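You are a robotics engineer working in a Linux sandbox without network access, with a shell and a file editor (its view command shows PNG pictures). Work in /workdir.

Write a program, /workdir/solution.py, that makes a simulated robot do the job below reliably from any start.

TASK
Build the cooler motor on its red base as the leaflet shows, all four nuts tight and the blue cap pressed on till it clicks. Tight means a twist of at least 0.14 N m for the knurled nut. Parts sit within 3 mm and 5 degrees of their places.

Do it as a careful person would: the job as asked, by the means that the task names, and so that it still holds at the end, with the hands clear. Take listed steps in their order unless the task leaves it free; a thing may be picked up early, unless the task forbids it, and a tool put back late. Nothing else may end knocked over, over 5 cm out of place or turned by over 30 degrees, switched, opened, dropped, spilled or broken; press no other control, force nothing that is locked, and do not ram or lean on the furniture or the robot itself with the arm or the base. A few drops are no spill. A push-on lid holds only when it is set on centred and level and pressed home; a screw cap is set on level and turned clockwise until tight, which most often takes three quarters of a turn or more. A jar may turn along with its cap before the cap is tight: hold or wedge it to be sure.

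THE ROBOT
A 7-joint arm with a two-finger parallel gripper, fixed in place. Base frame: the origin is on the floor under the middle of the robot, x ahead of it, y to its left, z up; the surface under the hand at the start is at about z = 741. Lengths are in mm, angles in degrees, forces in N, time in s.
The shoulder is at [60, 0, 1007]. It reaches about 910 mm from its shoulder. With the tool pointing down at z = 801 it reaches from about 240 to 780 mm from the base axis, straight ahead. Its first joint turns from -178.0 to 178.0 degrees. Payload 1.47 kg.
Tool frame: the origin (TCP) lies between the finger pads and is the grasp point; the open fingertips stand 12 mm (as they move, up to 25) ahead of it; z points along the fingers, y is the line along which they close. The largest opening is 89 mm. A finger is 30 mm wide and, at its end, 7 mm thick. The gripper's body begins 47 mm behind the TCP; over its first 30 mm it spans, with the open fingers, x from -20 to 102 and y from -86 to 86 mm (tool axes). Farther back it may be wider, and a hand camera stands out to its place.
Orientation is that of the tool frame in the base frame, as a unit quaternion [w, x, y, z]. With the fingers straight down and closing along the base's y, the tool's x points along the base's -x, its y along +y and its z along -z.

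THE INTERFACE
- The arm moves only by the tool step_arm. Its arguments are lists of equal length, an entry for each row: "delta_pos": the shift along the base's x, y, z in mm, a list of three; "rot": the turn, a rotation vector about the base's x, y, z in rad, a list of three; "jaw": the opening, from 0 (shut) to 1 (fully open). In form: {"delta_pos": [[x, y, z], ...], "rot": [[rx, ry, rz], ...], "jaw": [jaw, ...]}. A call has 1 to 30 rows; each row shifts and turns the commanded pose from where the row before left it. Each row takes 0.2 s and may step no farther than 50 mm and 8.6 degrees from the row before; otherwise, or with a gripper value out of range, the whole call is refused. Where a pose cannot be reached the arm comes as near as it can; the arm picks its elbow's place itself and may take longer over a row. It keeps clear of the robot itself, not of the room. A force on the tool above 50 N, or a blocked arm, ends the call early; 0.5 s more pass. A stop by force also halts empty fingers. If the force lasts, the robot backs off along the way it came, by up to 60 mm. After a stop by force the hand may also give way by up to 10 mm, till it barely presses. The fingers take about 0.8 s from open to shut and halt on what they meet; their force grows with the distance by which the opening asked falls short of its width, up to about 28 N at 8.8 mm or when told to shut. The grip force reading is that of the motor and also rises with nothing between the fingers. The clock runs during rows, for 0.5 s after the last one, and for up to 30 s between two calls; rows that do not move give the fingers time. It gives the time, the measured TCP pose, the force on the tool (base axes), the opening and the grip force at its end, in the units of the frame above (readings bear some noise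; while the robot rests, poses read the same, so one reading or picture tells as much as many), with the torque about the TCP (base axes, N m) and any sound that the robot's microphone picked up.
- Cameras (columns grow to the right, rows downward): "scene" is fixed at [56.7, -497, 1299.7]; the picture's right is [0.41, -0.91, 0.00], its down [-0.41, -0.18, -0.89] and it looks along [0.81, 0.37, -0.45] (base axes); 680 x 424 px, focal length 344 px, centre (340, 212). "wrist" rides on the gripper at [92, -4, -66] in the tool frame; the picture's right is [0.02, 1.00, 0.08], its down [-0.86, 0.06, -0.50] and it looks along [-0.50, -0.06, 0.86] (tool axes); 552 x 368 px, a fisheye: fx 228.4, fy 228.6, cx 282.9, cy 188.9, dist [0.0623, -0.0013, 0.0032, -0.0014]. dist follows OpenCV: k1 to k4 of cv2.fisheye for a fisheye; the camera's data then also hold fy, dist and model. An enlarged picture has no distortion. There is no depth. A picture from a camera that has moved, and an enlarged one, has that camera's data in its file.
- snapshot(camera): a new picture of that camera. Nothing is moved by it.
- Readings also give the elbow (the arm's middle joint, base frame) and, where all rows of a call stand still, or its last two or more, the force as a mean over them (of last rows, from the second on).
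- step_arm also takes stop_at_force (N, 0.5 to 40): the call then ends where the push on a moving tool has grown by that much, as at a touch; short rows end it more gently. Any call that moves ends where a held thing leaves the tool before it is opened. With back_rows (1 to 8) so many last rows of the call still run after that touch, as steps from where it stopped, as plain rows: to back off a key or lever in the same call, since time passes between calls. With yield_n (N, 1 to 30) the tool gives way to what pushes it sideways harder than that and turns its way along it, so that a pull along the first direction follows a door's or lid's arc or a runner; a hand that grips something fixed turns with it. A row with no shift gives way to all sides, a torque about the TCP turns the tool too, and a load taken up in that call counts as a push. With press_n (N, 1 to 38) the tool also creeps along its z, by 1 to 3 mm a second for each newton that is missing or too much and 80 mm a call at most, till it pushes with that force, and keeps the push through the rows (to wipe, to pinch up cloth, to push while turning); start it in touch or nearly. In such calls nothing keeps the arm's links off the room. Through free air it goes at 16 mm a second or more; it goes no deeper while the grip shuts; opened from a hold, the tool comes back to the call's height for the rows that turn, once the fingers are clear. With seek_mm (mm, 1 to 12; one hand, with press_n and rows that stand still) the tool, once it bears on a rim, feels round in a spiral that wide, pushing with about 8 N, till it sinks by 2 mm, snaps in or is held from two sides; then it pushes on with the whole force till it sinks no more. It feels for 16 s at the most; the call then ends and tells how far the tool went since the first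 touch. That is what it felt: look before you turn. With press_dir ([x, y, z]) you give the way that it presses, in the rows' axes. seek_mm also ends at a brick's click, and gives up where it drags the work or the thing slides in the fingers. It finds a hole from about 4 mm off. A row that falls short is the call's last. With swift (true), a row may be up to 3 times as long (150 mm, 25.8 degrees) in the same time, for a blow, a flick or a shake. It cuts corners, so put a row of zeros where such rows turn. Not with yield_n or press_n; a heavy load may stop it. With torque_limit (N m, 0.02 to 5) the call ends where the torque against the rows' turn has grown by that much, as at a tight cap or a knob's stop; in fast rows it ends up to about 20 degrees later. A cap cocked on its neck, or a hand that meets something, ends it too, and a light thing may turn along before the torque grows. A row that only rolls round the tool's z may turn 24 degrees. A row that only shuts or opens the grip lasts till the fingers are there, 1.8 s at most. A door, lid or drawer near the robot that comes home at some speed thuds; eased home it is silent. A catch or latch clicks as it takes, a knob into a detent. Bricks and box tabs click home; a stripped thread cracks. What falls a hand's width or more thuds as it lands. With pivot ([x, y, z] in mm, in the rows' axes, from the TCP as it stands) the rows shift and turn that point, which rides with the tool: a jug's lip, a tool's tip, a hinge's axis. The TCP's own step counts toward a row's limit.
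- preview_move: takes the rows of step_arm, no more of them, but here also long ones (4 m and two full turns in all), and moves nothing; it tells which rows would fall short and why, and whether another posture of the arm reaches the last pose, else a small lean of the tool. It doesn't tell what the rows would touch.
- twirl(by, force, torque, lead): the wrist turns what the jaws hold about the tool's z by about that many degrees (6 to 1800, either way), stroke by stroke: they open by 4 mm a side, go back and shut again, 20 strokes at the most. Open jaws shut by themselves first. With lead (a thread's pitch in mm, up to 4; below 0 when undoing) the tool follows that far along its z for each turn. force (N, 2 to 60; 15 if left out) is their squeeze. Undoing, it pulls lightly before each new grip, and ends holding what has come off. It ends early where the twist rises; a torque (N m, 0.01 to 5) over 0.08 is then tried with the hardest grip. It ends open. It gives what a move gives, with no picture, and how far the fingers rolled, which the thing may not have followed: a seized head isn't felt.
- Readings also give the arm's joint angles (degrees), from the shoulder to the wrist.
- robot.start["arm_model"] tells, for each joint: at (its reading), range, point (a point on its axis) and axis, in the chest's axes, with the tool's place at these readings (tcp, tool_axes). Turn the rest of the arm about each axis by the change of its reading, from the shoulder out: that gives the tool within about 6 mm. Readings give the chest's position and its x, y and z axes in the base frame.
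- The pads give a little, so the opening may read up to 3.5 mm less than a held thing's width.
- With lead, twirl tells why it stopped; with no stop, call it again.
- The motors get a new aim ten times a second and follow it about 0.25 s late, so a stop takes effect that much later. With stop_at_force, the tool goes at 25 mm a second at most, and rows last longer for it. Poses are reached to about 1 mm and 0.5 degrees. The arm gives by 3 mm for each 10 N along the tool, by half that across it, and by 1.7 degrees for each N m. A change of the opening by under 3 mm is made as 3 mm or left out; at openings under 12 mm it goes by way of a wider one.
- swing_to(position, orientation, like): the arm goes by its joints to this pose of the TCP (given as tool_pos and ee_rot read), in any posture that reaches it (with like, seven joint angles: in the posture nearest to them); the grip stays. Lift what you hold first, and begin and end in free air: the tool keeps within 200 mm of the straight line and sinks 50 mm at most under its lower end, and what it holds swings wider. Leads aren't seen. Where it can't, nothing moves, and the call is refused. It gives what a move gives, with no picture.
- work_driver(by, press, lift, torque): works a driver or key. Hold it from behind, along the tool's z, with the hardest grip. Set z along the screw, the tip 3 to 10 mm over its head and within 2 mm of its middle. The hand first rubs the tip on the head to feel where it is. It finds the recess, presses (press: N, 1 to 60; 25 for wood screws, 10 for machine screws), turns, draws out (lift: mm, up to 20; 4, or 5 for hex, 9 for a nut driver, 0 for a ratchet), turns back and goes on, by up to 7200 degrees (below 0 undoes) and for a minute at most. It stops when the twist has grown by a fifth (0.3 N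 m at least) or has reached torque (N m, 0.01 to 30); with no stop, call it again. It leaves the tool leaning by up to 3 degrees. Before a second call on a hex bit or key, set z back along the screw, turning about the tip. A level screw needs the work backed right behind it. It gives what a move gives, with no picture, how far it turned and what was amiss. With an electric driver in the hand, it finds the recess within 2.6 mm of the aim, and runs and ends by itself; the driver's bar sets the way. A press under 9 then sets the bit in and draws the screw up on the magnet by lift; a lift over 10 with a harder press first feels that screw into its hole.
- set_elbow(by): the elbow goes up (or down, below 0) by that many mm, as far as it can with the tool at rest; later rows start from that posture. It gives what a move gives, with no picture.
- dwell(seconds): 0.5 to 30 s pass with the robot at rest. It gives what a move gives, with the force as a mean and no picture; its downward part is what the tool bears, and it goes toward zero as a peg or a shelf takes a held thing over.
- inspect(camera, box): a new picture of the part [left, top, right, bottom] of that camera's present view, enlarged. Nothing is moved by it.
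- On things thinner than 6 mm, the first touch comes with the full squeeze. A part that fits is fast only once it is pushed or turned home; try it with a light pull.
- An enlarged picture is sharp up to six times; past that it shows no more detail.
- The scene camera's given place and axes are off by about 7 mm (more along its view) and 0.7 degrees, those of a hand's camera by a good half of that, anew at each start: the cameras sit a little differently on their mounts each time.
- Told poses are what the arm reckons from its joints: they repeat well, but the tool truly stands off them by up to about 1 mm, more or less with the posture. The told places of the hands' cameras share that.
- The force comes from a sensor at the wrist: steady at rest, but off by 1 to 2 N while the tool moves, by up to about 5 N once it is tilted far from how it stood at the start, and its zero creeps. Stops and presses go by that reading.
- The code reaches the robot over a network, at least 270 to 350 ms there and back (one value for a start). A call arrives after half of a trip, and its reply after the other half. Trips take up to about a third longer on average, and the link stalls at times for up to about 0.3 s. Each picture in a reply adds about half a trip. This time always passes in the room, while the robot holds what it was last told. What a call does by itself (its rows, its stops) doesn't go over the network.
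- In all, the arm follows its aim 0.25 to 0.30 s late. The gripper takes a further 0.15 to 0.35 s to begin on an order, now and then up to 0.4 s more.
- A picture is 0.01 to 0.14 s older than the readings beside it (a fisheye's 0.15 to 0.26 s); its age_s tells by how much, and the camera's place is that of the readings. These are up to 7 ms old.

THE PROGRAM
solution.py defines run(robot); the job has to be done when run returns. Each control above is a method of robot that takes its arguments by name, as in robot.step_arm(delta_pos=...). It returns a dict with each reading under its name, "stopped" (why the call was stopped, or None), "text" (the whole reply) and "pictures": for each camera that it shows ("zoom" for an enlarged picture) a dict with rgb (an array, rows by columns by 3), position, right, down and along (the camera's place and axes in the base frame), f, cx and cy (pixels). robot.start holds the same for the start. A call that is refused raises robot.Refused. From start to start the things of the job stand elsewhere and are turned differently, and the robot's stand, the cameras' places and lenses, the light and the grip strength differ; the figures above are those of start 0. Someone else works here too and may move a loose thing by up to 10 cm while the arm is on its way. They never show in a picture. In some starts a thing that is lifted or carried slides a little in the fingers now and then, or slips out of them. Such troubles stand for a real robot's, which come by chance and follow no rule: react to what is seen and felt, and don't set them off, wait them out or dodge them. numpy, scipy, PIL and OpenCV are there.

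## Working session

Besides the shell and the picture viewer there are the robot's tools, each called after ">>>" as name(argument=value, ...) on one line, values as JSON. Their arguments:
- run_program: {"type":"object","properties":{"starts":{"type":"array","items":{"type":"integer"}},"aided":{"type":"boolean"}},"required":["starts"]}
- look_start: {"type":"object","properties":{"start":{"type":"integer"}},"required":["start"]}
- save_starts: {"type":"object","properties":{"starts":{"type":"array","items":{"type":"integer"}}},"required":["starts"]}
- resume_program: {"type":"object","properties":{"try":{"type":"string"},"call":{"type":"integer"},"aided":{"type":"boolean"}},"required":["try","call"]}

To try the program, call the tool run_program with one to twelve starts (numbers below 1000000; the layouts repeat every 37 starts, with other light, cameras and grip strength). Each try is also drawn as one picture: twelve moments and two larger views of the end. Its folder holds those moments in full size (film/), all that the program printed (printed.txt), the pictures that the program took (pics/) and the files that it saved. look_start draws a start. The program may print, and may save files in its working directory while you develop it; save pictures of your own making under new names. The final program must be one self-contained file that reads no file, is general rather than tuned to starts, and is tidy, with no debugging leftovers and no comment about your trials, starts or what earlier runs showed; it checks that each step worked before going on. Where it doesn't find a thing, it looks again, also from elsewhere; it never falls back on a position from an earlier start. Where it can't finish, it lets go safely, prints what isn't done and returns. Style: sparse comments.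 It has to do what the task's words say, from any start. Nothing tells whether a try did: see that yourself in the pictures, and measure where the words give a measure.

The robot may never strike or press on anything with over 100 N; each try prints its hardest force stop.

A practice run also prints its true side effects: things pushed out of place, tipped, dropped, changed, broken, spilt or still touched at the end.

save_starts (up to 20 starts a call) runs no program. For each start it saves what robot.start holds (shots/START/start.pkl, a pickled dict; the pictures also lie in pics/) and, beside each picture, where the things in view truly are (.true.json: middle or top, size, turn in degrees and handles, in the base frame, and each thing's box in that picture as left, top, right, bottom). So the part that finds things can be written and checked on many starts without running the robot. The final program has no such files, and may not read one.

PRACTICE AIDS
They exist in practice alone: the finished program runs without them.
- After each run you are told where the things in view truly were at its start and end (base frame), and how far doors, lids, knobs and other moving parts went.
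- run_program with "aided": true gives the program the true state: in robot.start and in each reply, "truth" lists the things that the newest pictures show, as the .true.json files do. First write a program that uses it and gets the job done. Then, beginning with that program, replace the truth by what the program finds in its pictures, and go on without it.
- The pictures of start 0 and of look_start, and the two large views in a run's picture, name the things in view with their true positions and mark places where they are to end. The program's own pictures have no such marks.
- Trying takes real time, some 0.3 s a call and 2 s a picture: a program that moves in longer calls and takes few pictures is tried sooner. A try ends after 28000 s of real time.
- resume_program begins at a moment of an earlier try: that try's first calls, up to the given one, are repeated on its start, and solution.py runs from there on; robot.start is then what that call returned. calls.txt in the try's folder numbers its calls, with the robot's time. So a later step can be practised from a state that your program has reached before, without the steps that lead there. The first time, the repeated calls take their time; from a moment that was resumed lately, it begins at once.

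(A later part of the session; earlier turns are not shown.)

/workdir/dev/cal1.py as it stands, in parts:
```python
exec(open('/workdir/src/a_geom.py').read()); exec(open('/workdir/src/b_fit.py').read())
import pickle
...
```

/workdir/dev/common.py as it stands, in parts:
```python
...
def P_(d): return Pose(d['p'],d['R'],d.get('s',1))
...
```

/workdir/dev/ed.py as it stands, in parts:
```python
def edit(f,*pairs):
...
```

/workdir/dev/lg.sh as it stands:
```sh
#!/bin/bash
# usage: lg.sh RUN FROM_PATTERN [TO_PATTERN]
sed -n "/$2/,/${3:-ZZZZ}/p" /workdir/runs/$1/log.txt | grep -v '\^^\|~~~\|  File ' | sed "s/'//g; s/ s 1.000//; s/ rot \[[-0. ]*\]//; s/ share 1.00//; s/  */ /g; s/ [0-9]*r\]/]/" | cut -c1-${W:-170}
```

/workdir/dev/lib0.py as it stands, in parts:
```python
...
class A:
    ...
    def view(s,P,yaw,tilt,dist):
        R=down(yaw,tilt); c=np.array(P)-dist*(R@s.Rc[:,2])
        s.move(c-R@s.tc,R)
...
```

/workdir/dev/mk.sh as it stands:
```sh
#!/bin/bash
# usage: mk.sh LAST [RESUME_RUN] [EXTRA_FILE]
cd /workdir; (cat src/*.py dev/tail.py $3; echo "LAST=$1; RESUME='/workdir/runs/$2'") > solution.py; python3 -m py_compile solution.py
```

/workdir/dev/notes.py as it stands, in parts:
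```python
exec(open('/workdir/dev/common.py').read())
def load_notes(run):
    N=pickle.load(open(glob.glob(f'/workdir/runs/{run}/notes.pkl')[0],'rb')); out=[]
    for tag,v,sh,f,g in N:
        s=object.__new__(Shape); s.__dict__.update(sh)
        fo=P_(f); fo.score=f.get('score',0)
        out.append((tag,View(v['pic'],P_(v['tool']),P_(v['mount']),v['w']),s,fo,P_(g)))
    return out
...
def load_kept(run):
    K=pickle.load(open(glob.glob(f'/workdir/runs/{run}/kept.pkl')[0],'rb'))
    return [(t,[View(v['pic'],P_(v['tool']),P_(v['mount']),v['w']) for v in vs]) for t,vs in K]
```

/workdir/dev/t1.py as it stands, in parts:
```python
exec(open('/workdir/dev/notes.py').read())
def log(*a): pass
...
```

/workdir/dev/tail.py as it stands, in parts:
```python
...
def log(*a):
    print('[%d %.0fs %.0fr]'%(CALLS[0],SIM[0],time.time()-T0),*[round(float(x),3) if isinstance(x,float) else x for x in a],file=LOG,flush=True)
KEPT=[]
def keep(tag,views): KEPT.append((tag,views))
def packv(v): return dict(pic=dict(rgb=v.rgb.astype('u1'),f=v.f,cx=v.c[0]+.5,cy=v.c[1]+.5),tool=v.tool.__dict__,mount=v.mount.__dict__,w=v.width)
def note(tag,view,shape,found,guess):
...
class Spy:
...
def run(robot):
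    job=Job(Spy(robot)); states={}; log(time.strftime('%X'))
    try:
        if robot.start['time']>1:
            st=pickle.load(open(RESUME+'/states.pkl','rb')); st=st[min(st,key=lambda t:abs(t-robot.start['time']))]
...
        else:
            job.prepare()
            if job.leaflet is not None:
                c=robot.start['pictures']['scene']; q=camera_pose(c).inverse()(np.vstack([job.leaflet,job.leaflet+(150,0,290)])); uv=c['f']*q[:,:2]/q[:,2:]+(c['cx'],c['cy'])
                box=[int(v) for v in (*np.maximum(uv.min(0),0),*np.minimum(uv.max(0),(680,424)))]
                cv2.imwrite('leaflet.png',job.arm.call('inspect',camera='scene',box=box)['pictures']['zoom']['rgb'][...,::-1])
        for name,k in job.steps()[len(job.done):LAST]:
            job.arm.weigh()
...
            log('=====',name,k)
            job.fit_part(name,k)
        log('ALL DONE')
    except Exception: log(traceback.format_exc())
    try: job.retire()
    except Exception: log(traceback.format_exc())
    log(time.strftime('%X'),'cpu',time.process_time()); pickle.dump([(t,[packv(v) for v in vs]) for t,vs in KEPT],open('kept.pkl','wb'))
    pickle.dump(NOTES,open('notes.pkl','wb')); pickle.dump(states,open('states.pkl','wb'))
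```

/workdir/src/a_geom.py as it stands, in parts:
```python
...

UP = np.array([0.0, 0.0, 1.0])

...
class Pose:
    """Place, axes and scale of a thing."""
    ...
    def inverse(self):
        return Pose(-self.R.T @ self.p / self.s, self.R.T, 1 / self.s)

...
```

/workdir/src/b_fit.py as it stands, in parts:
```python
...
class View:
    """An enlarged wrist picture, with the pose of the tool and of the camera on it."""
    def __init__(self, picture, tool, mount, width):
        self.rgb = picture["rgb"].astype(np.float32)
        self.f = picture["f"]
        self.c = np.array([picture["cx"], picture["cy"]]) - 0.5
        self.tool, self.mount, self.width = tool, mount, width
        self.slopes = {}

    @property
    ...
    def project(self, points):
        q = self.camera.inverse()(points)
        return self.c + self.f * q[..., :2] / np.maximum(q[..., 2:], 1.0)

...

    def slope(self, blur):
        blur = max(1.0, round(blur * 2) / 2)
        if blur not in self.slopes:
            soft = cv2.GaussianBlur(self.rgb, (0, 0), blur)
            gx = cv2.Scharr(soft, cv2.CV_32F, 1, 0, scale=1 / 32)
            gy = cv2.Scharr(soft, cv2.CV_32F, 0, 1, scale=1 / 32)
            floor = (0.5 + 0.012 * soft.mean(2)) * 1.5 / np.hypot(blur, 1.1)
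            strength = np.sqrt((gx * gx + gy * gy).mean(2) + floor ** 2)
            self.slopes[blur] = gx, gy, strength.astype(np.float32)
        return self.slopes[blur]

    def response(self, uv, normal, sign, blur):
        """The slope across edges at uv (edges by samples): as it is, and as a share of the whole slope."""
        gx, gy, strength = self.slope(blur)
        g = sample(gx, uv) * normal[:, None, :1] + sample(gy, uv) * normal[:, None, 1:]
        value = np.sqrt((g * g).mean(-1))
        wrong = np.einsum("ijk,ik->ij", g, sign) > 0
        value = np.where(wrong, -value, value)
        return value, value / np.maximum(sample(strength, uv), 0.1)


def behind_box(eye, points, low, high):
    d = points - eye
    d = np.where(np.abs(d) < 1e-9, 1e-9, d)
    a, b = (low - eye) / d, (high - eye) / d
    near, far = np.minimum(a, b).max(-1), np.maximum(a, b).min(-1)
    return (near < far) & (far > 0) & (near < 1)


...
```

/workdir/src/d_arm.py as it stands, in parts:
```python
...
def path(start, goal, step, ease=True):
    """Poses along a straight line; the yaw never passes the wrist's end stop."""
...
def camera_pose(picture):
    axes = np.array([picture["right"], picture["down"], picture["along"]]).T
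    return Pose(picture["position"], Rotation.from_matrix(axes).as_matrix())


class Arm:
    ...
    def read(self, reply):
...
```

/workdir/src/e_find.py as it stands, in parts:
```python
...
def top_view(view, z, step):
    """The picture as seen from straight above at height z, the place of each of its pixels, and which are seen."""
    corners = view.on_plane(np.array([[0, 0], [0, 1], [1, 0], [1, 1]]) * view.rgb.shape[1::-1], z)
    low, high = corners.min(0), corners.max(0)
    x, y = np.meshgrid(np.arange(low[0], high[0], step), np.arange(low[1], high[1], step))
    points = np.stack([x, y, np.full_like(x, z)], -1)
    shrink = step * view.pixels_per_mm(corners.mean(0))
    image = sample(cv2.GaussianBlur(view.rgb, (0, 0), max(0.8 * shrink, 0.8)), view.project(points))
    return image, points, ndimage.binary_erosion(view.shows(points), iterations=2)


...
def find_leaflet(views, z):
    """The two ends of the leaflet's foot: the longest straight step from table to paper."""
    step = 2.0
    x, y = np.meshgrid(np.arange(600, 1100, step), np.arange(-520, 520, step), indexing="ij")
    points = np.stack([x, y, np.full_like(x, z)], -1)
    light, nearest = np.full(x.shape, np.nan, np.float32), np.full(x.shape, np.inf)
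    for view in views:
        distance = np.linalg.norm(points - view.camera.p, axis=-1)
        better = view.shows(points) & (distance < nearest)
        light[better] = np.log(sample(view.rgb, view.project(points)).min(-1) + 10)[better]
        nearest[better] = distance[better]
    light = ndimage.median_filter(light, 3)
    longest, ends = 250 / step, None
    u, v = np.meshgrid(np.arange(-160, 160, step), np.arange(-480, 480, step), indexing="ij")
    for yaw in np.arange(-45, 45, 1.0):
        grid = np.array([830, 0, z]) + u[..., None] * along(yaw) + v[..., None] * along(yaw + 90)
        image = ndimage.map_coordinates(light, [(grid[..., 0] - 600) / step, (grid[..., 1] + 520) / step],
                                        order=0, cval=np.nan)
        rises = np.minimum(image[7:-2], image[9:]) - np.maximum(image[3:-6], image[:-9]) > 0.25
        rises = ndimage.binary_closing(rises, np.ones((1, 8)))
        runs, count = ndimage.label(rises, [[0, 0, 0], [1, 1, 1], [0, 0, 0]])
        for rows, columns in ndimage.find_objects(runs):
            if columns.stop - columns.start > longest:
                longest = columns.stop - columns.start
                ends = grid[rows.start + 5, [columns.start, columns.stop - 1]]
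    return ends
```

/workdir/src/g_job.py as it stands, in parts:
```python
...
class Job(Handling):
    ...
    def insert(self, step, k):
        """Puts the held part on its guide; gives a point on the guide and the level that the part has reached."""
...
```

```bash
cd /workdir; free -m; cat /sys/fs/cgroup/memory.max /sys/fs/cgroup/memory.events 2>/dev/null | tr '\n' ' '; ls -d runs/018*; for s in 5 6; do tail -3 runs/018_start$s/printed.txt | cut -c1-300; tail -2 runs/018_start$s/log.txt | cut -c1-150; done; for s in 1 6 7 9 10; do echo "== $s"; grep "TROUBLE\|SLID\|ALL DONE\|heard\|Error\|cpu" runs/018_start$s/log.txt | cut -c1-150; done
```

```text
               total        used        free      shared  buff/cache   available
Mem:            3984         352        3423          13         431        3631
Swap:              0           0           0
runs/018_start1
runs/018_start10
runs/018_start14
runs/018_start19
runs/018_start25
runs/018_start5
runs/018_start6
runs/018_start7
runs/018_start8
runs/018_start9
[53 82s 81r] calibrated [  1.56   3.01   1.67   0.14  -0.39   0.09  -0.03  -0.07 615.37 -30.86 740.87  72.1   99.71] 0.105
[53 82s 83r] leaflet [[872.0, -225.0], [836.0, 181.0]]
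[401 944s 2025r] things [('board', 575, 112, 0.88), ('stand', 489, -343, 0.97), ('fan', 641, -248, 0.91), ('bracket', 821, -314, 0.83), ('bearing', 53
[401 944s 2025r] TROUBLE no rotor is found within reach
== 1
[228 510s 1255r] SLID [-1.64  0.35  1.16] [0.02 0.07 0.  ] 0.416 0.469
[372 807s 1674r] TROUBLE the bearing is not where it was
[728 1675s 4149r]      * {'heard': 'snap'}
[751 1714s 4332r] TROUBLE the cap does not go home
[753 1719s 4334r] 21:27:10 cpu 167.98
== 6
[67 145s 848r]      * {'stopped': 'stopped in row 16: the held thing left the tool; the commanded pose is', 'heard': 'thud'}
[67 145s 848r] TROUBLE the arm stopped on its way: stopped in row 16: the held thing left the tool; the commanded pose is now the measured one
[102 236s 993r] SLID [-0.98  0.01  1.81] [ 0.04 -0.55 -0.  ] 0.855 0.889
[151 340s 1102r]      * {'stopped': 'stopped in row 7: the held thing left the tool; the commanded pose is ', 'heard': 'thud'}
[151 340s 1102r] TROUBLE the arm stopped on its way: stopped in row 7: the held thing left the tool; the commanded pose is now the measured one
[320 737s 1589r] TROUBLE swing_to was refused: it found no way there; nothing moved
[351 827s 1729r] TROUBLE swing_to was refused: it found no way there; nothing moved
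[357 840s 1745r] SLID [-1.49  0.06  2.22] [ 0.   -2.27  0.  ] 0.522 0.373
[380 882s 1883r] TROUBLE no rotor is found within reach
[401 944s 2025r] TROUBLE no rotor is found within reach
== 7
[78 169s 805r] TROUBLE the fingers did not close on the bearing
[108 252s 898r] TROUBLE the fingers did not close on the bearing
[138 335s 989r] TROUBLE the fingers did not close on the bearing
[168 418s 1077r] TROUBLE the fingers did not close on the bearing
[198 499s 1164r] TROUBLE the fingers did not close on the bearing
[200 506s 1169r] 20:34:44 cpu 204.064
== 9
[395 821s 2035r] TROUBLE the arm stopped on its way: stopped in row 2: the held thing left the tool; the commanded pose is now the measured one
[416 854s 2090r] TROUBLE no bearing is found within reach
[437 909s 2208r] TROUBLE no bearing is found within reach
[458 971s 2277r] TROUBLE no bearing is found within reach
[479 1025s 2340r] TROUBLE no bearing is found within reach
[482 1056s 2356r] 20:54:07 cpu 199.79
== 10
[67 150s 820r]      * {'stopped': 'stopped in row 6: the held thing left the tool; the commanded pose is ', 'heard': 'thud'}
[67 150s 820r] TROUBLE the arm stopped on its way: stopped in row 6: the held thing left the tool; the commanded pose is now the measured one
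[161 366s 1053r]      * {'stopped': 'stopped in row 7: the held thing left the tool; the commanded pose is ', 'heard': 'thud'}
[161 366s 1053r] TROUBLE the arm stopped on its way: stopped in row 7: the held thing left the tool; the commanded pose is now the measured one
[235 548s 1253r]      * {'stopped': 'stopped in row 11: the held thing left the tool; the commanded pose is', 'heard': 'thud'}
[235 548s 1253r] TROUBLE the arm stopped on its way: stopped in row 11: the held thing left the tool; the commanded pose is now the measured one
[308 724s 1455r] TROUBLE the arm stopped on its way: stopped in row 6: the held thing left the tool; the commanded pose is now the measured one
[503 1151s 2122r] TROUBLE the bearing is not where it was
[833 1986s 4712r]      * {'heard': 'snap'}
[855 2026s 4915r] TROUBLE the cap does not go home
[857 2032s 4918r] 21:36:48 cpu 254.903
```

```bash
cd /workdir && dmesg 2>/dev/null | grep -i "killed process" | tail -6 | cut -c1-170; ls runs/018_start14 | tr '\n' ' '; echo; for s in 1 6 7 9 10 5; do grep calibrated runs/018_start$s/log.txt | tail -1 | sed 's/  */ /g' | cut -c1-140; done; echo ==7; W=150 dev/lg.sh 018_start7 "= lower bearing" TROUBLE | head -12; grep " grip " runs/018_start7/log.txt | cut -c1-60; echo ==9;  W=150 dev/lg.sh 018_start9 "= upper bearing" TROUBLE | tail -7; echo == 10;  W=190 dev/lg.sh 018_start10 "= cap" | tail -26 | cut -d']' -f2-
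```

```text
log.txt pics printed.txt solution.py 
[54 92s 643r] calibrated [ 2.95 -2.03 -5.41 -0. -0.08 0.54 -0.12 0.01 605.63 -9.78 742.37 -2.15 101.34] 0.103
[55 90s 647r] calibrated [ 4.45 -2.15 1.84 0.09 0.19 -0.21 -0.17 0.19 617.28 -75.21 731.78 85.65 99.49] 0.147
[53 83s 639r] calibrated [ -3.66 -1.85 -12.46 -0.16 0. 0.31 -0.13 -0.25 597.03 -114.58 753.19 20.28 98.76] 0.208
[54 90s 650r] calibrated [ 3.41 5.29 2.72 -0.15 0.05 0.16 0.06 0.02 631.81 70.28 741.68 15.8 97.55] 0.118
[54 91s 648r] calibrated [ 0.64 -1.68 -2.5 -0.15 -0.35 0.17 0.13 -0.08 656.81 -85.66 731.11 1.1 96.49] 0.084
[53 82s 81r] calibrated [ 1.56 3.01 1.67 0.14 -0.39 0.09 -0.03 -0.07 615.37 -30.86 740.87 72.1 99.71] 0.105
==7
[55 116s] ===== lower bearing None
[55 116s] pick bearing [794.14 61.8 753.19] 0 1.0 4.812 12 False
[57 120s] #1 spot bearing score 0.78 d(tool) [ 0.19 -0.29 0.04]
[61 128s] #2 spot bearing score 0.53 d(tool) [ 0.4 -0.86 0.09]
[62 131s] grip 30.0 27.4 [-0.6 0. 0.1] [-11.58 -0.02 27.4 ]
[63 131s] #3 hand bearing score 0.86 share 0.97 d(tool) [-1.16 -0.54 1.1 ] rot [-0.07 0.25 0. ]
[67 143s] #4 hand bearing score 0.85 share 0.97 d(tool) [-0.15 -0.02 0.15] rot [-0.05 -0.12 0. ]
[68 148s] set down [644.67 260.31 753.19] [ 0.6 -0.19 0.18] [17.5, 39.7, 7.3, 96.4, -7.7, 32.5, 4.9] [-0.5 -0.1 1.8]
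[70 152s] pick bearing [644.67 260.31 753.19] 0 13.0 24.0 0 False
[72 157s] #5 spot bearing score 0.79 d(tool) [0.36 0.5 0. ]
[76 165s] #6 spot bearing score 0.46 d(tool) [ 0.52 -1.24 0. ]
[77 168s] grip 0.0 22.1 [ 0.5 -0.7 1.2] [ 0.86 0.02 28.83]
[62 131s 766r] grip 30.0 27.4 [-0.6  0.   0.1] [-11.58  -0.0
[77 168s 803r] grip 0.0 22.1 [ 0.5 -0.7  1.2] [ 0.86  0.02 2
[107 250s 895r] grip 0.0 21.7 [0.  0.2 1.2] [ 0.67 -0.01 29.
[137 334s 987r] grip 0.0 22.2 [-0.2 -0.4  1.1] [ 1.12 -0.01 
[167 416s 1075r] grip 0.0 22.5 [-0.5 -0.3  2.6] [ 0.39 -0.01
[197 497s 1162r] grip 0.0 23.2 [ 0.3 -0.5  1.7] [ 0.23  0.03
==9
[389 812s] push [-1.7 -0.4 21.1] [ -0.8 0. -52.2] [ -4.71 -0.72 -15.8 ]
[390 813s] push [-3.6 -0.7 29.2] [ -0.7 0.1 -52.4] [ -6.12 -1.04 -21.6 ]
[391 815s] push [-3.8 0.7 37.1] [ -0.8 0.5 -52.3] [ -8.51 -1.83 -27.7 ]
[392 817s] push [-1.5 0.3 40.3] [ -0.9 0.2 -52.3] [-10.39 -1.42 -31.13]
[393 818s] push [-0.8 -0.3 41.2] [ -0.9 0.2 -52.3] [-11.13 -1.37 -32.33]
[395 821s] * {stopped: stopped in row 2: the held thing left the tool; the commanded pose is }
[395 821s] TROUBLE the arm stopped on its way: stopped in row 2: the held thing left the tool; the commanded pose is now the measured one
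== 10
 push [-0.4 0.1 9.5] [ 0.2 0. -0.2] [-2.22 0.32 -7.8 ]
 push [ 0.3 -0.1 16.2] [-0.1 0.3 -0.4] [ -3.49 0.26 -13.6 ]
 push [-1.2 0.3 23.1] [ 0.7 0. -0.4] [ -5.63 0.73 -19.6 ]
 * {heard: snap}
 push [-1.2 0.2 28.9] [ 0.2 -0.1 -1.6] [ -6.97 1.13 -24.4 ]
 push [-0.3 -0.2 35.3] [ 0. 0. -1.7] [ -8.31 1.26 -30.3 ]
 push [-3.2 1.2 42.2] [ 0.1 -0.1 -1.7] [ -9.64 1.46 -34.99]
 #167 fitted cap score 0.69 d(tool) [-0.18 0.01 1.17]
 seat 140.245 -1.2 -1.174 snap
 push [-0.3 0.1 4.9] [-0.1 0.1 0. ] [-0.66 0.34 -4. ]
 push [-0.4 -0.1 9.5] [-0.2 0.1 -0.1] [-1.64 0.51 -7.9 ]
 push [-2.1 0.3 16.9] [-0.1 0.1 -0.2] [ -3.32 0.69 -13.8 ]
 push [-1.9 0. 23.7] [-0.3 0.2 -0.3] [ -5.22 0.89 -19.7 ]
 push [-2.9 0.3 31.3] [-0.5 0.2 -0.4] [ -7.05 1.1 -25.6 ]
 push [-3.2 0. 37.9] [-0.8 0.2 -0.3] [ -9.09 1.4 -31.7 ]
 push [-1.9 0.2 41.1] [-1. 0.2 -0.4] [-10.56 1.5 -34.47]
 #168 fitted cap score 0.68 d(tool) [-0.19 -0.03 1.14]
 seat 136.8 -1.2 -1.142 snap
 TROUBLE the cap does not go home
 Traceback (most recent call last):
 job.fit_part(name,k)
 self.seat(step, k, centre, level)
 raise Stuck(f"the {step.kind} does not go home")
<run_path>.Stuck: the cap does not go home

 21:36:48 cpu 254.903
```

```bash
cd /workdir && for s in 10 6; do echo == $s; grep -B3 -A3 "left the tool; the commanded pose is now" runs/018_start$s/log.txt | grep -v "\* {\|spot" | sed "s/'//g; s/  */ /g; s/ [0-9]*r\]/]/; s/\(board\|stand\|fan\|stator\|bracket\|nut\|cap\|sleeve\), [-0-9., ]*), (//g; s/TROUBLE.*row/T row/; s/; the comm.*//" | cut -c1-260; done
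```

```text
== 10
[63 139s] grip 29.6 28.0 [0.3 0.1 0.4] [-12.69 0. 27.92]
[64 139s] #3 hand bearing score 0.87 share 0.97 d(tool) [-0.16 -0.06 0.2 ] s 1.000 rot [ 0.01 -0.05 -0. ]
[67 150s] T row 6: the held thing left the tool
[88 186s] things [(rotor, 449, -243, 0.49), (bearing, 623, 324, 0.88), (bearing, 798, -5, 0.83), (spacer, 576, 71, 0.93), (spacer, 629, 91, 0.92), (spacer, 571, 103, 0.91), (spacer, 617, 139, 0.91), (spacer, 590, 148, 0.9), (spacer, 566, 127, 0.9), (spacer, 60
[88 186s] pick bearing [623.44 324.09 731.11] 0 13.0 29.907 0 False
--
[158 360s] grip 12.0 28.0 [-0.1 0. 0.2] [-0.44 -0.04 40.26]
[159 360s] #19 hand spacer score 0.75 share 0.76 d(tool) [-0.31 -0.05 0.1 ] s 1.000 rot [ 0. -0.65 -0. ]
[161 366s] T row 7: the held thing left the tool
[182 398s] things [(rotor, 449, -243, 0.51), (bearing, 797, -5, 0.83), (spacer, 576, 71, 0.93), (spacer, 631, 91, 0.92), (spacer, 617, 139, 0.92), (spacer, 590, 148, 0.91), (spacer, 572, 103, 0.91), (spacer, 566, 127, 0.9), (spacer, 616, 172, 0.87), (sleeve, 7
[182 398s] pick spacer [630.69 90.6 740.37] 0 7.823 29.02 0 False
--
[232 542s] grip 12.0 28.7 [0.4 0.1 0. ] [-0.67 0.01 39.99]
[233 542s] #36 hand spacer score 0.67 share 0.76 d(tool) [-0.06 -0.04 -0.08] s 1.000 rot [-0.08 -0.51 -0. ]
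[235 548s] T row 11: the held thing left the tool
[256 580s] things [(rotor, 449, -243, 0.51), (bearing, 797, -5, 0.82), (spacer, 576, 71, 0.92), (spacer, 571, 103, 0.91), (spacer, 565, 127, 0.89), (spacer, 616, 172, 0.89), (spacer, 613, 116, 0.88), (sleeve, 734, 134, 0.7)] {}
[256 580s] pick spacer [613.12 115.63 740.37] 0 8.175 31.807 0 False
--
[306 722s] grip 11.1 28.0 [0.6 0.6 0. ] [ -1.55 -0.11 115.69]
[307 722s] #52 hand rotor score 0.45 share 0.89 d(tool) [-1.56 -0.19 -0.5 ] s 1.000 rot [ 0.06 -0.86 -0. ]
[308 724s] T row 6: the held thing left the tool
[329 757s] things [(rotor, 448, -243, 0.53), (bearing, 798, -5, 0.83), (spacer, 576, 71, 0.94), (spacer, 572, 103, 0.91), (spacer, 616, 172, 0.9), (spacer, 565, 127, 0.89), (sleeve, 735, 135, 0.71)] {}
[329 757s] pick rotor [ 448.05 -242.86 731.11] 0 13.0 -32.04 0 False
== 6
[64 137s] grip 30.0 27.9 [ 0.2 -0.8 0.3] [-0.95 -0.05 29.34]
[65 137s] #3 hand bearing score 0.86 share 0.97 d(tool) [ 0.38 -0.25 -0.3 ] s 1.000 rot [ 0. -0.01 -0. ]
[67 145s] T row 16: the held thing left the tool
[88 177s] things [(bearing, 774, 168, 0.94), (bearing, 539, 17, 0.9), (spacer, 572, 26, 0.93), (spacer, 509, 59, 0.92), (spacer, 571, 77, 0.9), (spacer, 604, 103, 0.9), (spacer, 593, 161, 0.89), (spacer, 632, 148, 0.88), (spacer, 556, 101, 0.87), (spacer, 549,
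[88 177s] pick bearing [773.6 167.94 731.78] 0 1.0 13.243 12 False
--
[148 334s] grip 12.0 27.9 [ 0.2 -0.4 -0.1] [-0.33 0.01 39.79]
[149 334s] #17 hand spacer score 0.72 share 0.75 d(tool) [-0.47 -0.32 0.06] s 1.000 rot [-0.02 -0.72 -0. ]
[151 340s] T row 7: the held thing left the tool
[172 372s] things [(bearing, 539, 17, 0.91), (spacer, 572, 26, 0.94), (spacer, 604, 103, 0.9), (spacer, 593, 161, 0.89), (spacer, 549, 132, 0.87), (spacer, 632, 148, 0.87), (spacer, 570, 76, 0.86), (spacer, 513, -259, 0.56), (spacer, 466, -215, 0.49), (rotor, 
[172 372s] pick spacer [570.29 76.37 741.33] 0 8.062 18.511 0 False
```

```bash
cd /workdir && head -12 runs/018_start7/log.txt | sed 's/  */ /g' | cut -c1-150; sed -n 44,56p runs/018_start7/calls.txt | tr '\n' ';'; echo; for s in 1 6 9 10 5; do grep "calibrated" runs/018_start$s/log.txt | sed 's/  */ /g' | awk '{printf "%s %s %s | ", $(NF-3), $(NF-1), $NF}'; sed -n '/calibrated/,/leaflet/p' runs/018_start$s/log.txt | grep push | sed 's/  */ /g' | cut -d']' -f2,3 | tr '\n' ' '; echo; done
```

```text
[1 0s 1r] 20:15:16
[45 65s 616r] calibrated [ -3.57 -3.21 -10.77 -0.14 0.01 0.03 -0.04 -0.19 597.42 -114.15 748.96 20.55 99.51] 0.123
[47 69s 620r] #0 base score 0.76 share 1.00 d(tool) [ 0.04 0.14 -0. ] s 1.000 rot [ 0. -0. -0.04]
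[51 79s 626r] push [-0.5 0.7 3.3] [-0.1 -0.1 0.2] [-1.02 0.6 -2.65]
[53 83s 639r] calibrated [ -3.66 -1.85 -12.46 -0.16 0. 0.31 -0.13 -0.25 597.03 -114.58 753.19 20.28 98.76] 0.208
[53 83s 655r] leaflet [[813.0, -326.0], [887.0, 94.0]]
[53 83s 739r] things [('board', 558, 155, 0.7), ('stand', 512, -360, 0.65), ('fan', 622, -390, 0.63), ('stator', 636, -253, 0.89), ('bracket', 742, -2
[55 116s 754r] ===== lower bearing None
[55 116s 755r] pick bearing [794.14 61.8 753.19] 0 1.0 4.812 12 False
[57 120s 758r] #1 spot bearing score 0.78 share 1.00 d(tool) [ 0.19 -0.29 0.04] s 1.000 rot [ 0. 0. -0.]
[61 128s 764r] #2 spot bearing score 0.53 share 1.00 d(tool) [ 0.4 -0.86 0.09] s 1.000 rot [ 0. 0. -0.]
[62 131s 766r] grip 30.0 27.4 [-0.6 0. 0.1] [-11.58 -0.02 27.4 ]
44 65.3 s dwell;45 65.6 s inspect;46 69.3 s step_arm;47 69.9 s inspect;48 72.9 s step_arm;49 75.5 s step_arm;50 77.7 s step_arm;51 79.2 s step_arm;52 80.6 s step_arm;53 83.4 s step_arm;54 113.7 s inspect;55 115.6 s dwell;56 119.5 s step_arm;
743.5 101.13] 0.093 | 742.37 101.34] 0.103 |  push [0.6 0.1 2.7] [0.1 0. 0.   push [-1.8 0.1 6.5] [0.1 0. 0.  
732. 99.45] 0.147 | 731.78 99.49] 0.147 |  push [-0.4 -0.1 -0.1] [-1.4 0. -2.2  push [ 1.3 -0.1 2.4] [-1.4 0. -3.1  push [0.5 0.1 3.9] [-1.4 0. -3.1 
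742.42 97.43] 0.114 | 741.68 97.55] 0.118 |  push [-0.3 -0.5 2.9] [0. 0. 0.1  push [-0.9 0. 5.8] [ 0. -0.1 0.1 
1.1 ] 0.084 | 731.11 96.49] 0.084 |  push [0. 0.1 0.1] [-1.6 0.1 -1.9  push [-2.2 0.1 5. ] [-1.3 -0.2 -2.2 
740.24 99.83] 0.102 | 740.87 99.71] 0.105 |  push [ 1.1 -0.1 3.5] [-0.1 0.1 0.1 
```

```bash
cd /workdir && cat > /tmp/e.py <<'EOF'
import sys; sys.path.insert(0,'dev')
from ed import edit
edit('b_fit.py',
'self.rgb = picture["rgb"].astype(np.float32)','self.rgb = np.asarray(picture["rgb"], np.uint8)',
'        self.slopes = {}\n','',
('    def slope(self, blur):','    def response('),'',
'gx, gy, strength = self.slope(blur)','gx, gy, strength = slopes(self, max(1.0, round(blur * 2) / 2))',
'def behind_box(','''@lru_cache(maxsize=3)
def slopes(view, blur):
    soft = cv2.GaussianBlur(view.rgb.astype(np.float32), (0, 0), blur)
    gx = cv2.Scharr(soft, cv2.CV_32F, 1, 0, scale=1 / 32)
    gy = cv2.Scharr(soft, cv2.CV_32F, 0, 1, scale=1 / 32)
    grey = np.full((1, 3), 1 / 3, np.float32)
    floor = (0.5 + 0.012 * cv2.transform(soft, grey)) * float(1.5 / np.hypot(blur, 1.1))
    return gx, gy, np.sqrt(cv2.transform(gx * gx + gy * gy, grey) + floor ** 2)


def behind_box(''')
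edit('e_find.py',
'cv2.GaussianBlur(view.rgb, (0, 0), max(0.8','cv2.GaussianBlur(view.rgb.astype(np.float32), (0, 0), max(0.8',
'view.project(points)).min(-1) + 10)','view.project(points)).min(-1) + 10.0)')
edit('a_geom.py','UP = np.array([0.0, 0.0, 1.0])','cv2.setNumThreads(1)\n\nUP = np.array([0.0, 0.0, 1.0])')
edit('dev/tail.py',"rgb=v.rgb.astype('u1')","rgb=cv2.imencode('.png',v.rgb)[1]","KEPT.append((tag,views))","KEPT.append((tag,[packv(v) for v in views]))",
"[(t,[packv(v) for v in vs]) for t,vs in KEPT]","KEPT","'cpu',time.process_time())","'cpu',time.process_time(),'MB',__import__('resource').getrusage(0).ru_maxrss//1000)")
edit('dev/notes.py',"def load_notes(run):","def V_(v):\n    p=dict(v['pic'])\n    if p['rgb'].ndim<3: p['rgb']=cv2.imdecode(p['rgb'],1)\n    return View(p,P_(v['tool']),P_(v['mount']),v['w'])\ndef load_notes(run):",
"(tag,View(v['pic'],P_(v['tool']),P_(v['mount']),v['w']),s","(tag,V_(v),s","[View(v['pic'],P_(v['tool']),P_(v['mount']),v['w']) for v in vs]","[V_(v) for v in vs]")
EOF
python3 /tmp/e.py; cat > dev/x2.py <<'EOF'
def run(robot):
    job=Job(Spy(robot)); arm=job.arm
    log(arm.tool.p,arm.force,arm.reply['torque'],arm.width,arm.reply['joint angles'],arm.told_mount.p,arm.tool.yaw)
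    a=robot.snapshot(camera='wrist')['pictures']['wrist']['rgb']; b=robot.inspect(camera='scene',box=[200,200,380,380])['pictures']['zoom']['rgb']
    cv2.imwrite('both.png',np.hstack([cv2.resize(a,(900,600)),cv2.resize(b,(600,600))])[...,::-1])
EOF
dev/mk.sh 1 x dev/x2.py; python3 - <<'EOF'
exec(open('/workdir/dev/common.py').read())
for s in (0,1,3,6,7,9,10):
    d=pickle.load(open(f'shots/{s}/start.pkl','rb')); w,x,y,z=d['ee_rot']; t=Pose(d['tool_pos'],Rotation.from_quat([x,y,z,w]).as_matrix()); print(s,(t.inverse()@camera_pose(d['pictures']['wrist'])).p,d['grip_width'],end='; ')
EOF
```

```text
0 [ 91.39  -4.75 -65.91] 88.7; 1 [ 93.59  -5.85 -67.61] 88.7; 3 [ 95.3   0.9 -67.3] 88.8; 6 [ 91.51  -4.57 -61.62] 88.8; 7 [ 90.9   4.8 -63.7] 88.8; 9 [ 87.87  -4.57 -67.19] 88.9; 10 [ 90.   -4.6 -67. ] 88.8; 
```

>>> resume_program(try="018_start7", call=51, aided=true)

```text
start 7: the program ran to its end; ended at 81 s after 3 calls; force stops 0; side effects: wm base is still touched; picture: runs/019_start7/film.png
truly, at the start (base frame, mm): motor base middle [597.0, -114.0, 801.0], turned -69.0 degrees; sealed bearing middle [800.0, -31.0, 754.0], turned -75.0 degrees; sealed bearing middle [795.0, 62.0, 754.0], turned -123.0 degrees; stud spacer middle [492.0, 188.0, 772.0], turned 159.0 degrees; stud spacer middle [534.0, 151.0, 772.0], turned 115.0 degrees; stud spacer middle [566.0, 125.0, 772.0], turned 140.0 degrees; stud spacer middle [586.0, 81.0, 772.0], turned 86.0 degrees; stud spacer middle [547.0, 233.0, 772.0], turned -4.0 degrees; stud spacer middle [558.0, 180.0, 772.0], turned -77.0 degrees; stud spacer middle [591.0, 174.0, 772.0], turned 7.0 degrees; stud spacer middle [599.0, 110.0, 772.0], turned 19.0 degrees; rewound stator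 middle [638.0, -251.0, 770.0], turned -84.0 degrees; motor rotor middle [514.0, -360.0, 814.0], turned 178.0 degrees; bearing bracket middle [743.0, -236.0, 756.0], turned -74.0 degrees; shaft sleeve middle [734.0, 77.0, 758.0], turned -90.0 degrees; cooling fan middle [625.0, -389.0, 760.0], turned -105.0 degrees
truly, at the end (base frame, mm): motor base middle [597.0, -114.0, 801.0], turned -69.0 degrees; sealed bearing middle [800.0, -31.0, 754.0], turned -75.0 degrees; sealed bearing middle [795.0, 62.0, 754.0], turned -123.0 degrees; stud spacer middle [492.0, 188.0, 772.0], turned 159.0 degrees; stud spacer middle [534.0, 151.0, 772.0], turned 115.0 degrees; stud spacer middle [566.0, 125.0, 772.0], turned 140.0 degrees; stud spacer middle [586.0, 81.0, 772.0], turned 86.0 degrees; stud spacer middle [599.0, 110.0, 772.0], turned 19.0 degrees; rewound stator middle [638.0, -251.0, 770.0], turned -84.0 degrees; motor rotor middle [514.0, -360.0, 814.0], turned 178.0 degrees; bearing bracket middle [743.0, -236.0, 756.0], turned -74.0 degrees; shaft sleeve middle [734.0, 77.0, 758.0], turned -90.0 degrees; cooling fan middle [625.0, -389.0, 760.0], turned -105.0 degrees; knurled nut middle [706.0, 30.0, 755.0], turned -65.0 degrees; knurled nut middle [877.0, 151.0, 755.0], turned -97.0 degrees; shaft cap middle [682.0, 65.0, 758.0], turned -112.0 degrees
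```

```bash
cd /workdir && ls && wc -l src/*.py dev/*.py dev/*.sh && cat dev/mk.sh dev/tail.py dev/ed.py dev/lg.sh
```

```text
__pycache__
dev
pics
runs
shots
solution.py
src
start0
   111 src/a_geom.py
   231 src/b_fit.py
   105 src/c_shapes.py
   191 src/d_arm.py
   141 src/e_find.py
    66 src/f_room.py
   680 src/g_job.py
    21 dev/cal1.py
    39 dev/cal2.py
    30 dev/common.py
    24 dev/det1.py
    32 dev/dims.py
    37 dev/dims2.py
    18 dev/e1.py
    38 dev/e2.py
    23 dev/e3.py
    20 dev/e4.py
    20 dev/e5.py
     8 dev/ed.py
    52 dev/lib0.py
    14 dev/mont.py
    22 dev/notes.py
    14 dev/t1.py
    19 dev/t2.py
    55 dev/tail.py
     2 dev/x1.py
     5 dev/x2.py
     3 dev/lg.sh
     3 dev/mk.sh
  2024 total
#!/bin/bash
# usage: mk.sh LAST [RESUME_RUN] [EXTRA_FILE]
cd /workdir; (cat src/*.py dev/tail.py $3; echo "LAST=$1; RESUME='/workdir/runs/$2'") > solution.py; python3 -m py_compile solution.py
import pickle,os,time,traceback
np.set_printoptions(suppress=True,precision=2,linewidth=200)
LOG=open('log.txt','w'); NOTES=[]; CALLS=[0]; T0=time.time(); SIM=[0]
def log(*a):
    print('[%d %.0fs %.0fr]'%(CALLS[0],SIM[0],time.time()-T0),*[round(float(x),3) if isinstance(x,float) else x for x in a],file=LOG,flush=True)
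KEPT=[]
def keep(tag,views): KEPT.append((tag,[packv(v) for v in views]))
def packv(v): return dict(pic=dict(rgb=cv2.imencode('.png',v.rgb)[1],f=v.f,cx=v.c[0]+.5,cy=v.c[1]+.5),tool=v.tool.__dict__,mount=v.mount.__dict__,w=v.width)
def note(tag,view,shape,found,guess):
    log('  #%d'%len(NOTES),tag,'score %.2f share %.2f'%(found.score,found.share),'d(tool)',(found.p-guess.p)@view.tool.R,'s %.3f'%(found.s/guess.s),'rot',np.degrees(rotvec(found.R@guess.R.T))@view.tool.R)
    NOTES.append((tag,packv(view),shape.__dict__,found.__dict__,guess.__dict__))
class Spy:
    def __init__(s,r): s.r=r; s.start=r.start; s.Refused=r.Refused
    def __getattr__(s,n):
        def f(**k):
            o=getattr(s.r,n)(**k); CALLS[0]+=1; SIM[0]=o.get('time',SIM[0])
            extra={a:b for a,b in o.items() if b is not None and a not in ('time','tool_pos','ee_rot','wrist_force','mean force','torque','grip_width','grasp_force','joint angles','elbow','chest position','chest axes','text','pictures','truth')}
            extra={a:str(b)[:70] for a,b in extra.items() if not any(w in a for w in ('times;','joints allow','taken','stopped in'))}
            if extra and 'as much as was asked' not in o['text']: log('     *',extra)
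            elif len(extra)>1: log('     *',extra)
            return o
        return f
def enc(x):
    if isinstance(x,Pose): return ('P',x.__dict__)
    if isinstance(x,Thing): return ('T',{k:enc(v) for k,v in x.__dict__.items()})
    if isinstance(x,list): return [enc(v) for v in x]
    return x
def dec(x):
    if isinstance(x,tuple) and len(x)==2 and isinstance(x[0],str) and x[0] in ('P','T'):
        o=object.__new__(Pose if x[0]=='P' else Thing); o.__dict__.update({k:dec(v) for k,v in x[1].items()}); return o
    if isinstance(x,list): return [dec(v) for v in x]
    return x
def run(robot):
    job=Job(Spy(robot)); states={}; log(time.strftime('%X'))
    try:
        if robot.start['time']>1:
            st=pickle.load(open(RESUME+'/states.pkl','rb')); st=st[min(st,key=lambda t:abs(t-robot.start['time']))]
            job.arm.mount,job.arm.told_mount=dec(st.pop('mounts')); job.arm.slant=st.pop('slant',(0,0)); job.__dict__.update({k:dec(v) for k,v in st.items()})
        else:
            job.prepare()
            if job.leaflet is not None:
                c=robot.start['pictures']['scene']; q=camera_pose(c).inverse()(np.vstack([job.leaflet,job.leaflet+(150,0,290)])); uv=c['f']*q[:,:2]/q[:,2:]+(c['cx'],c['cy'])
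                box=[int(v) for v in (*np.maximum(uv.min(0),0),*np.minimum(uv.max(0),(680,424)))]
                cv2.imwrite('leaflet.png',job.arm.call('inspect',camera='scene',box=box)['pictures']['zoom']['rgb'][...,::-1])
        for name,k in job.steps()[len(job.done):LAST]:
            job.arm.weigh()
            states[SIM[0]]=dict({k:enc(v) for k,v in job.__dict__.items() if k!='arm'},mounts=enc([job.arm.mount,job.arm.told_mount]),slant=job.arm.slant)
            log('=====',name,k)
            job.fit_part(name,k)
        log('ALL DONE')
    except Exception: log(traceback.format_exc())
    try: job.retire()
    except Exception: log(traceback.format_exc())
    log(time.strftime('%X'),'cpu',time.process_time(),'MB',__import__('resource').getrusage(0).ru_maxrss//1000); pickle.dump(KEPT,open('kept.pkl','wb'))
    pickle.dump(NOTES,open('notes.pkl','wb')); pickle.dump(states,open('states.pkl','wb'))
def edit(f,*pairs):
    p='/workdir/'+(f if '/' in f else 'src/'+f); s=open(p).read()
    for a,b in zip(pairs[::2],pairs[1::2]):
        if isinstance(a,tuple):
            i=s.index(a[0]); j=s.index(a[1],i) if a[1] else len(s); s=s[:i]+b+s[j:]
        else:
            assert s.count(a)==1,(s.count(a),a); s=s.replace(a,b)
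    open(p,'w').write(s)
#!/bin/bash
# usage: lg.sh RUN FROM_PATTERN [TO_PATTERN]
sed -n "/$2/,/${3:-ZZZZ}/p" /workdir/runs/$1/log.txt | grep -v '\^^\|~~~\|  File ' | sed "s/'//g; s/ s 1.000//; s/ rot \[[-0. ]*\]//; s/ share 1.00//; s/  */ /g; s/ [0-9]*r\]/]/" | cut -c1-${W:-170}
```

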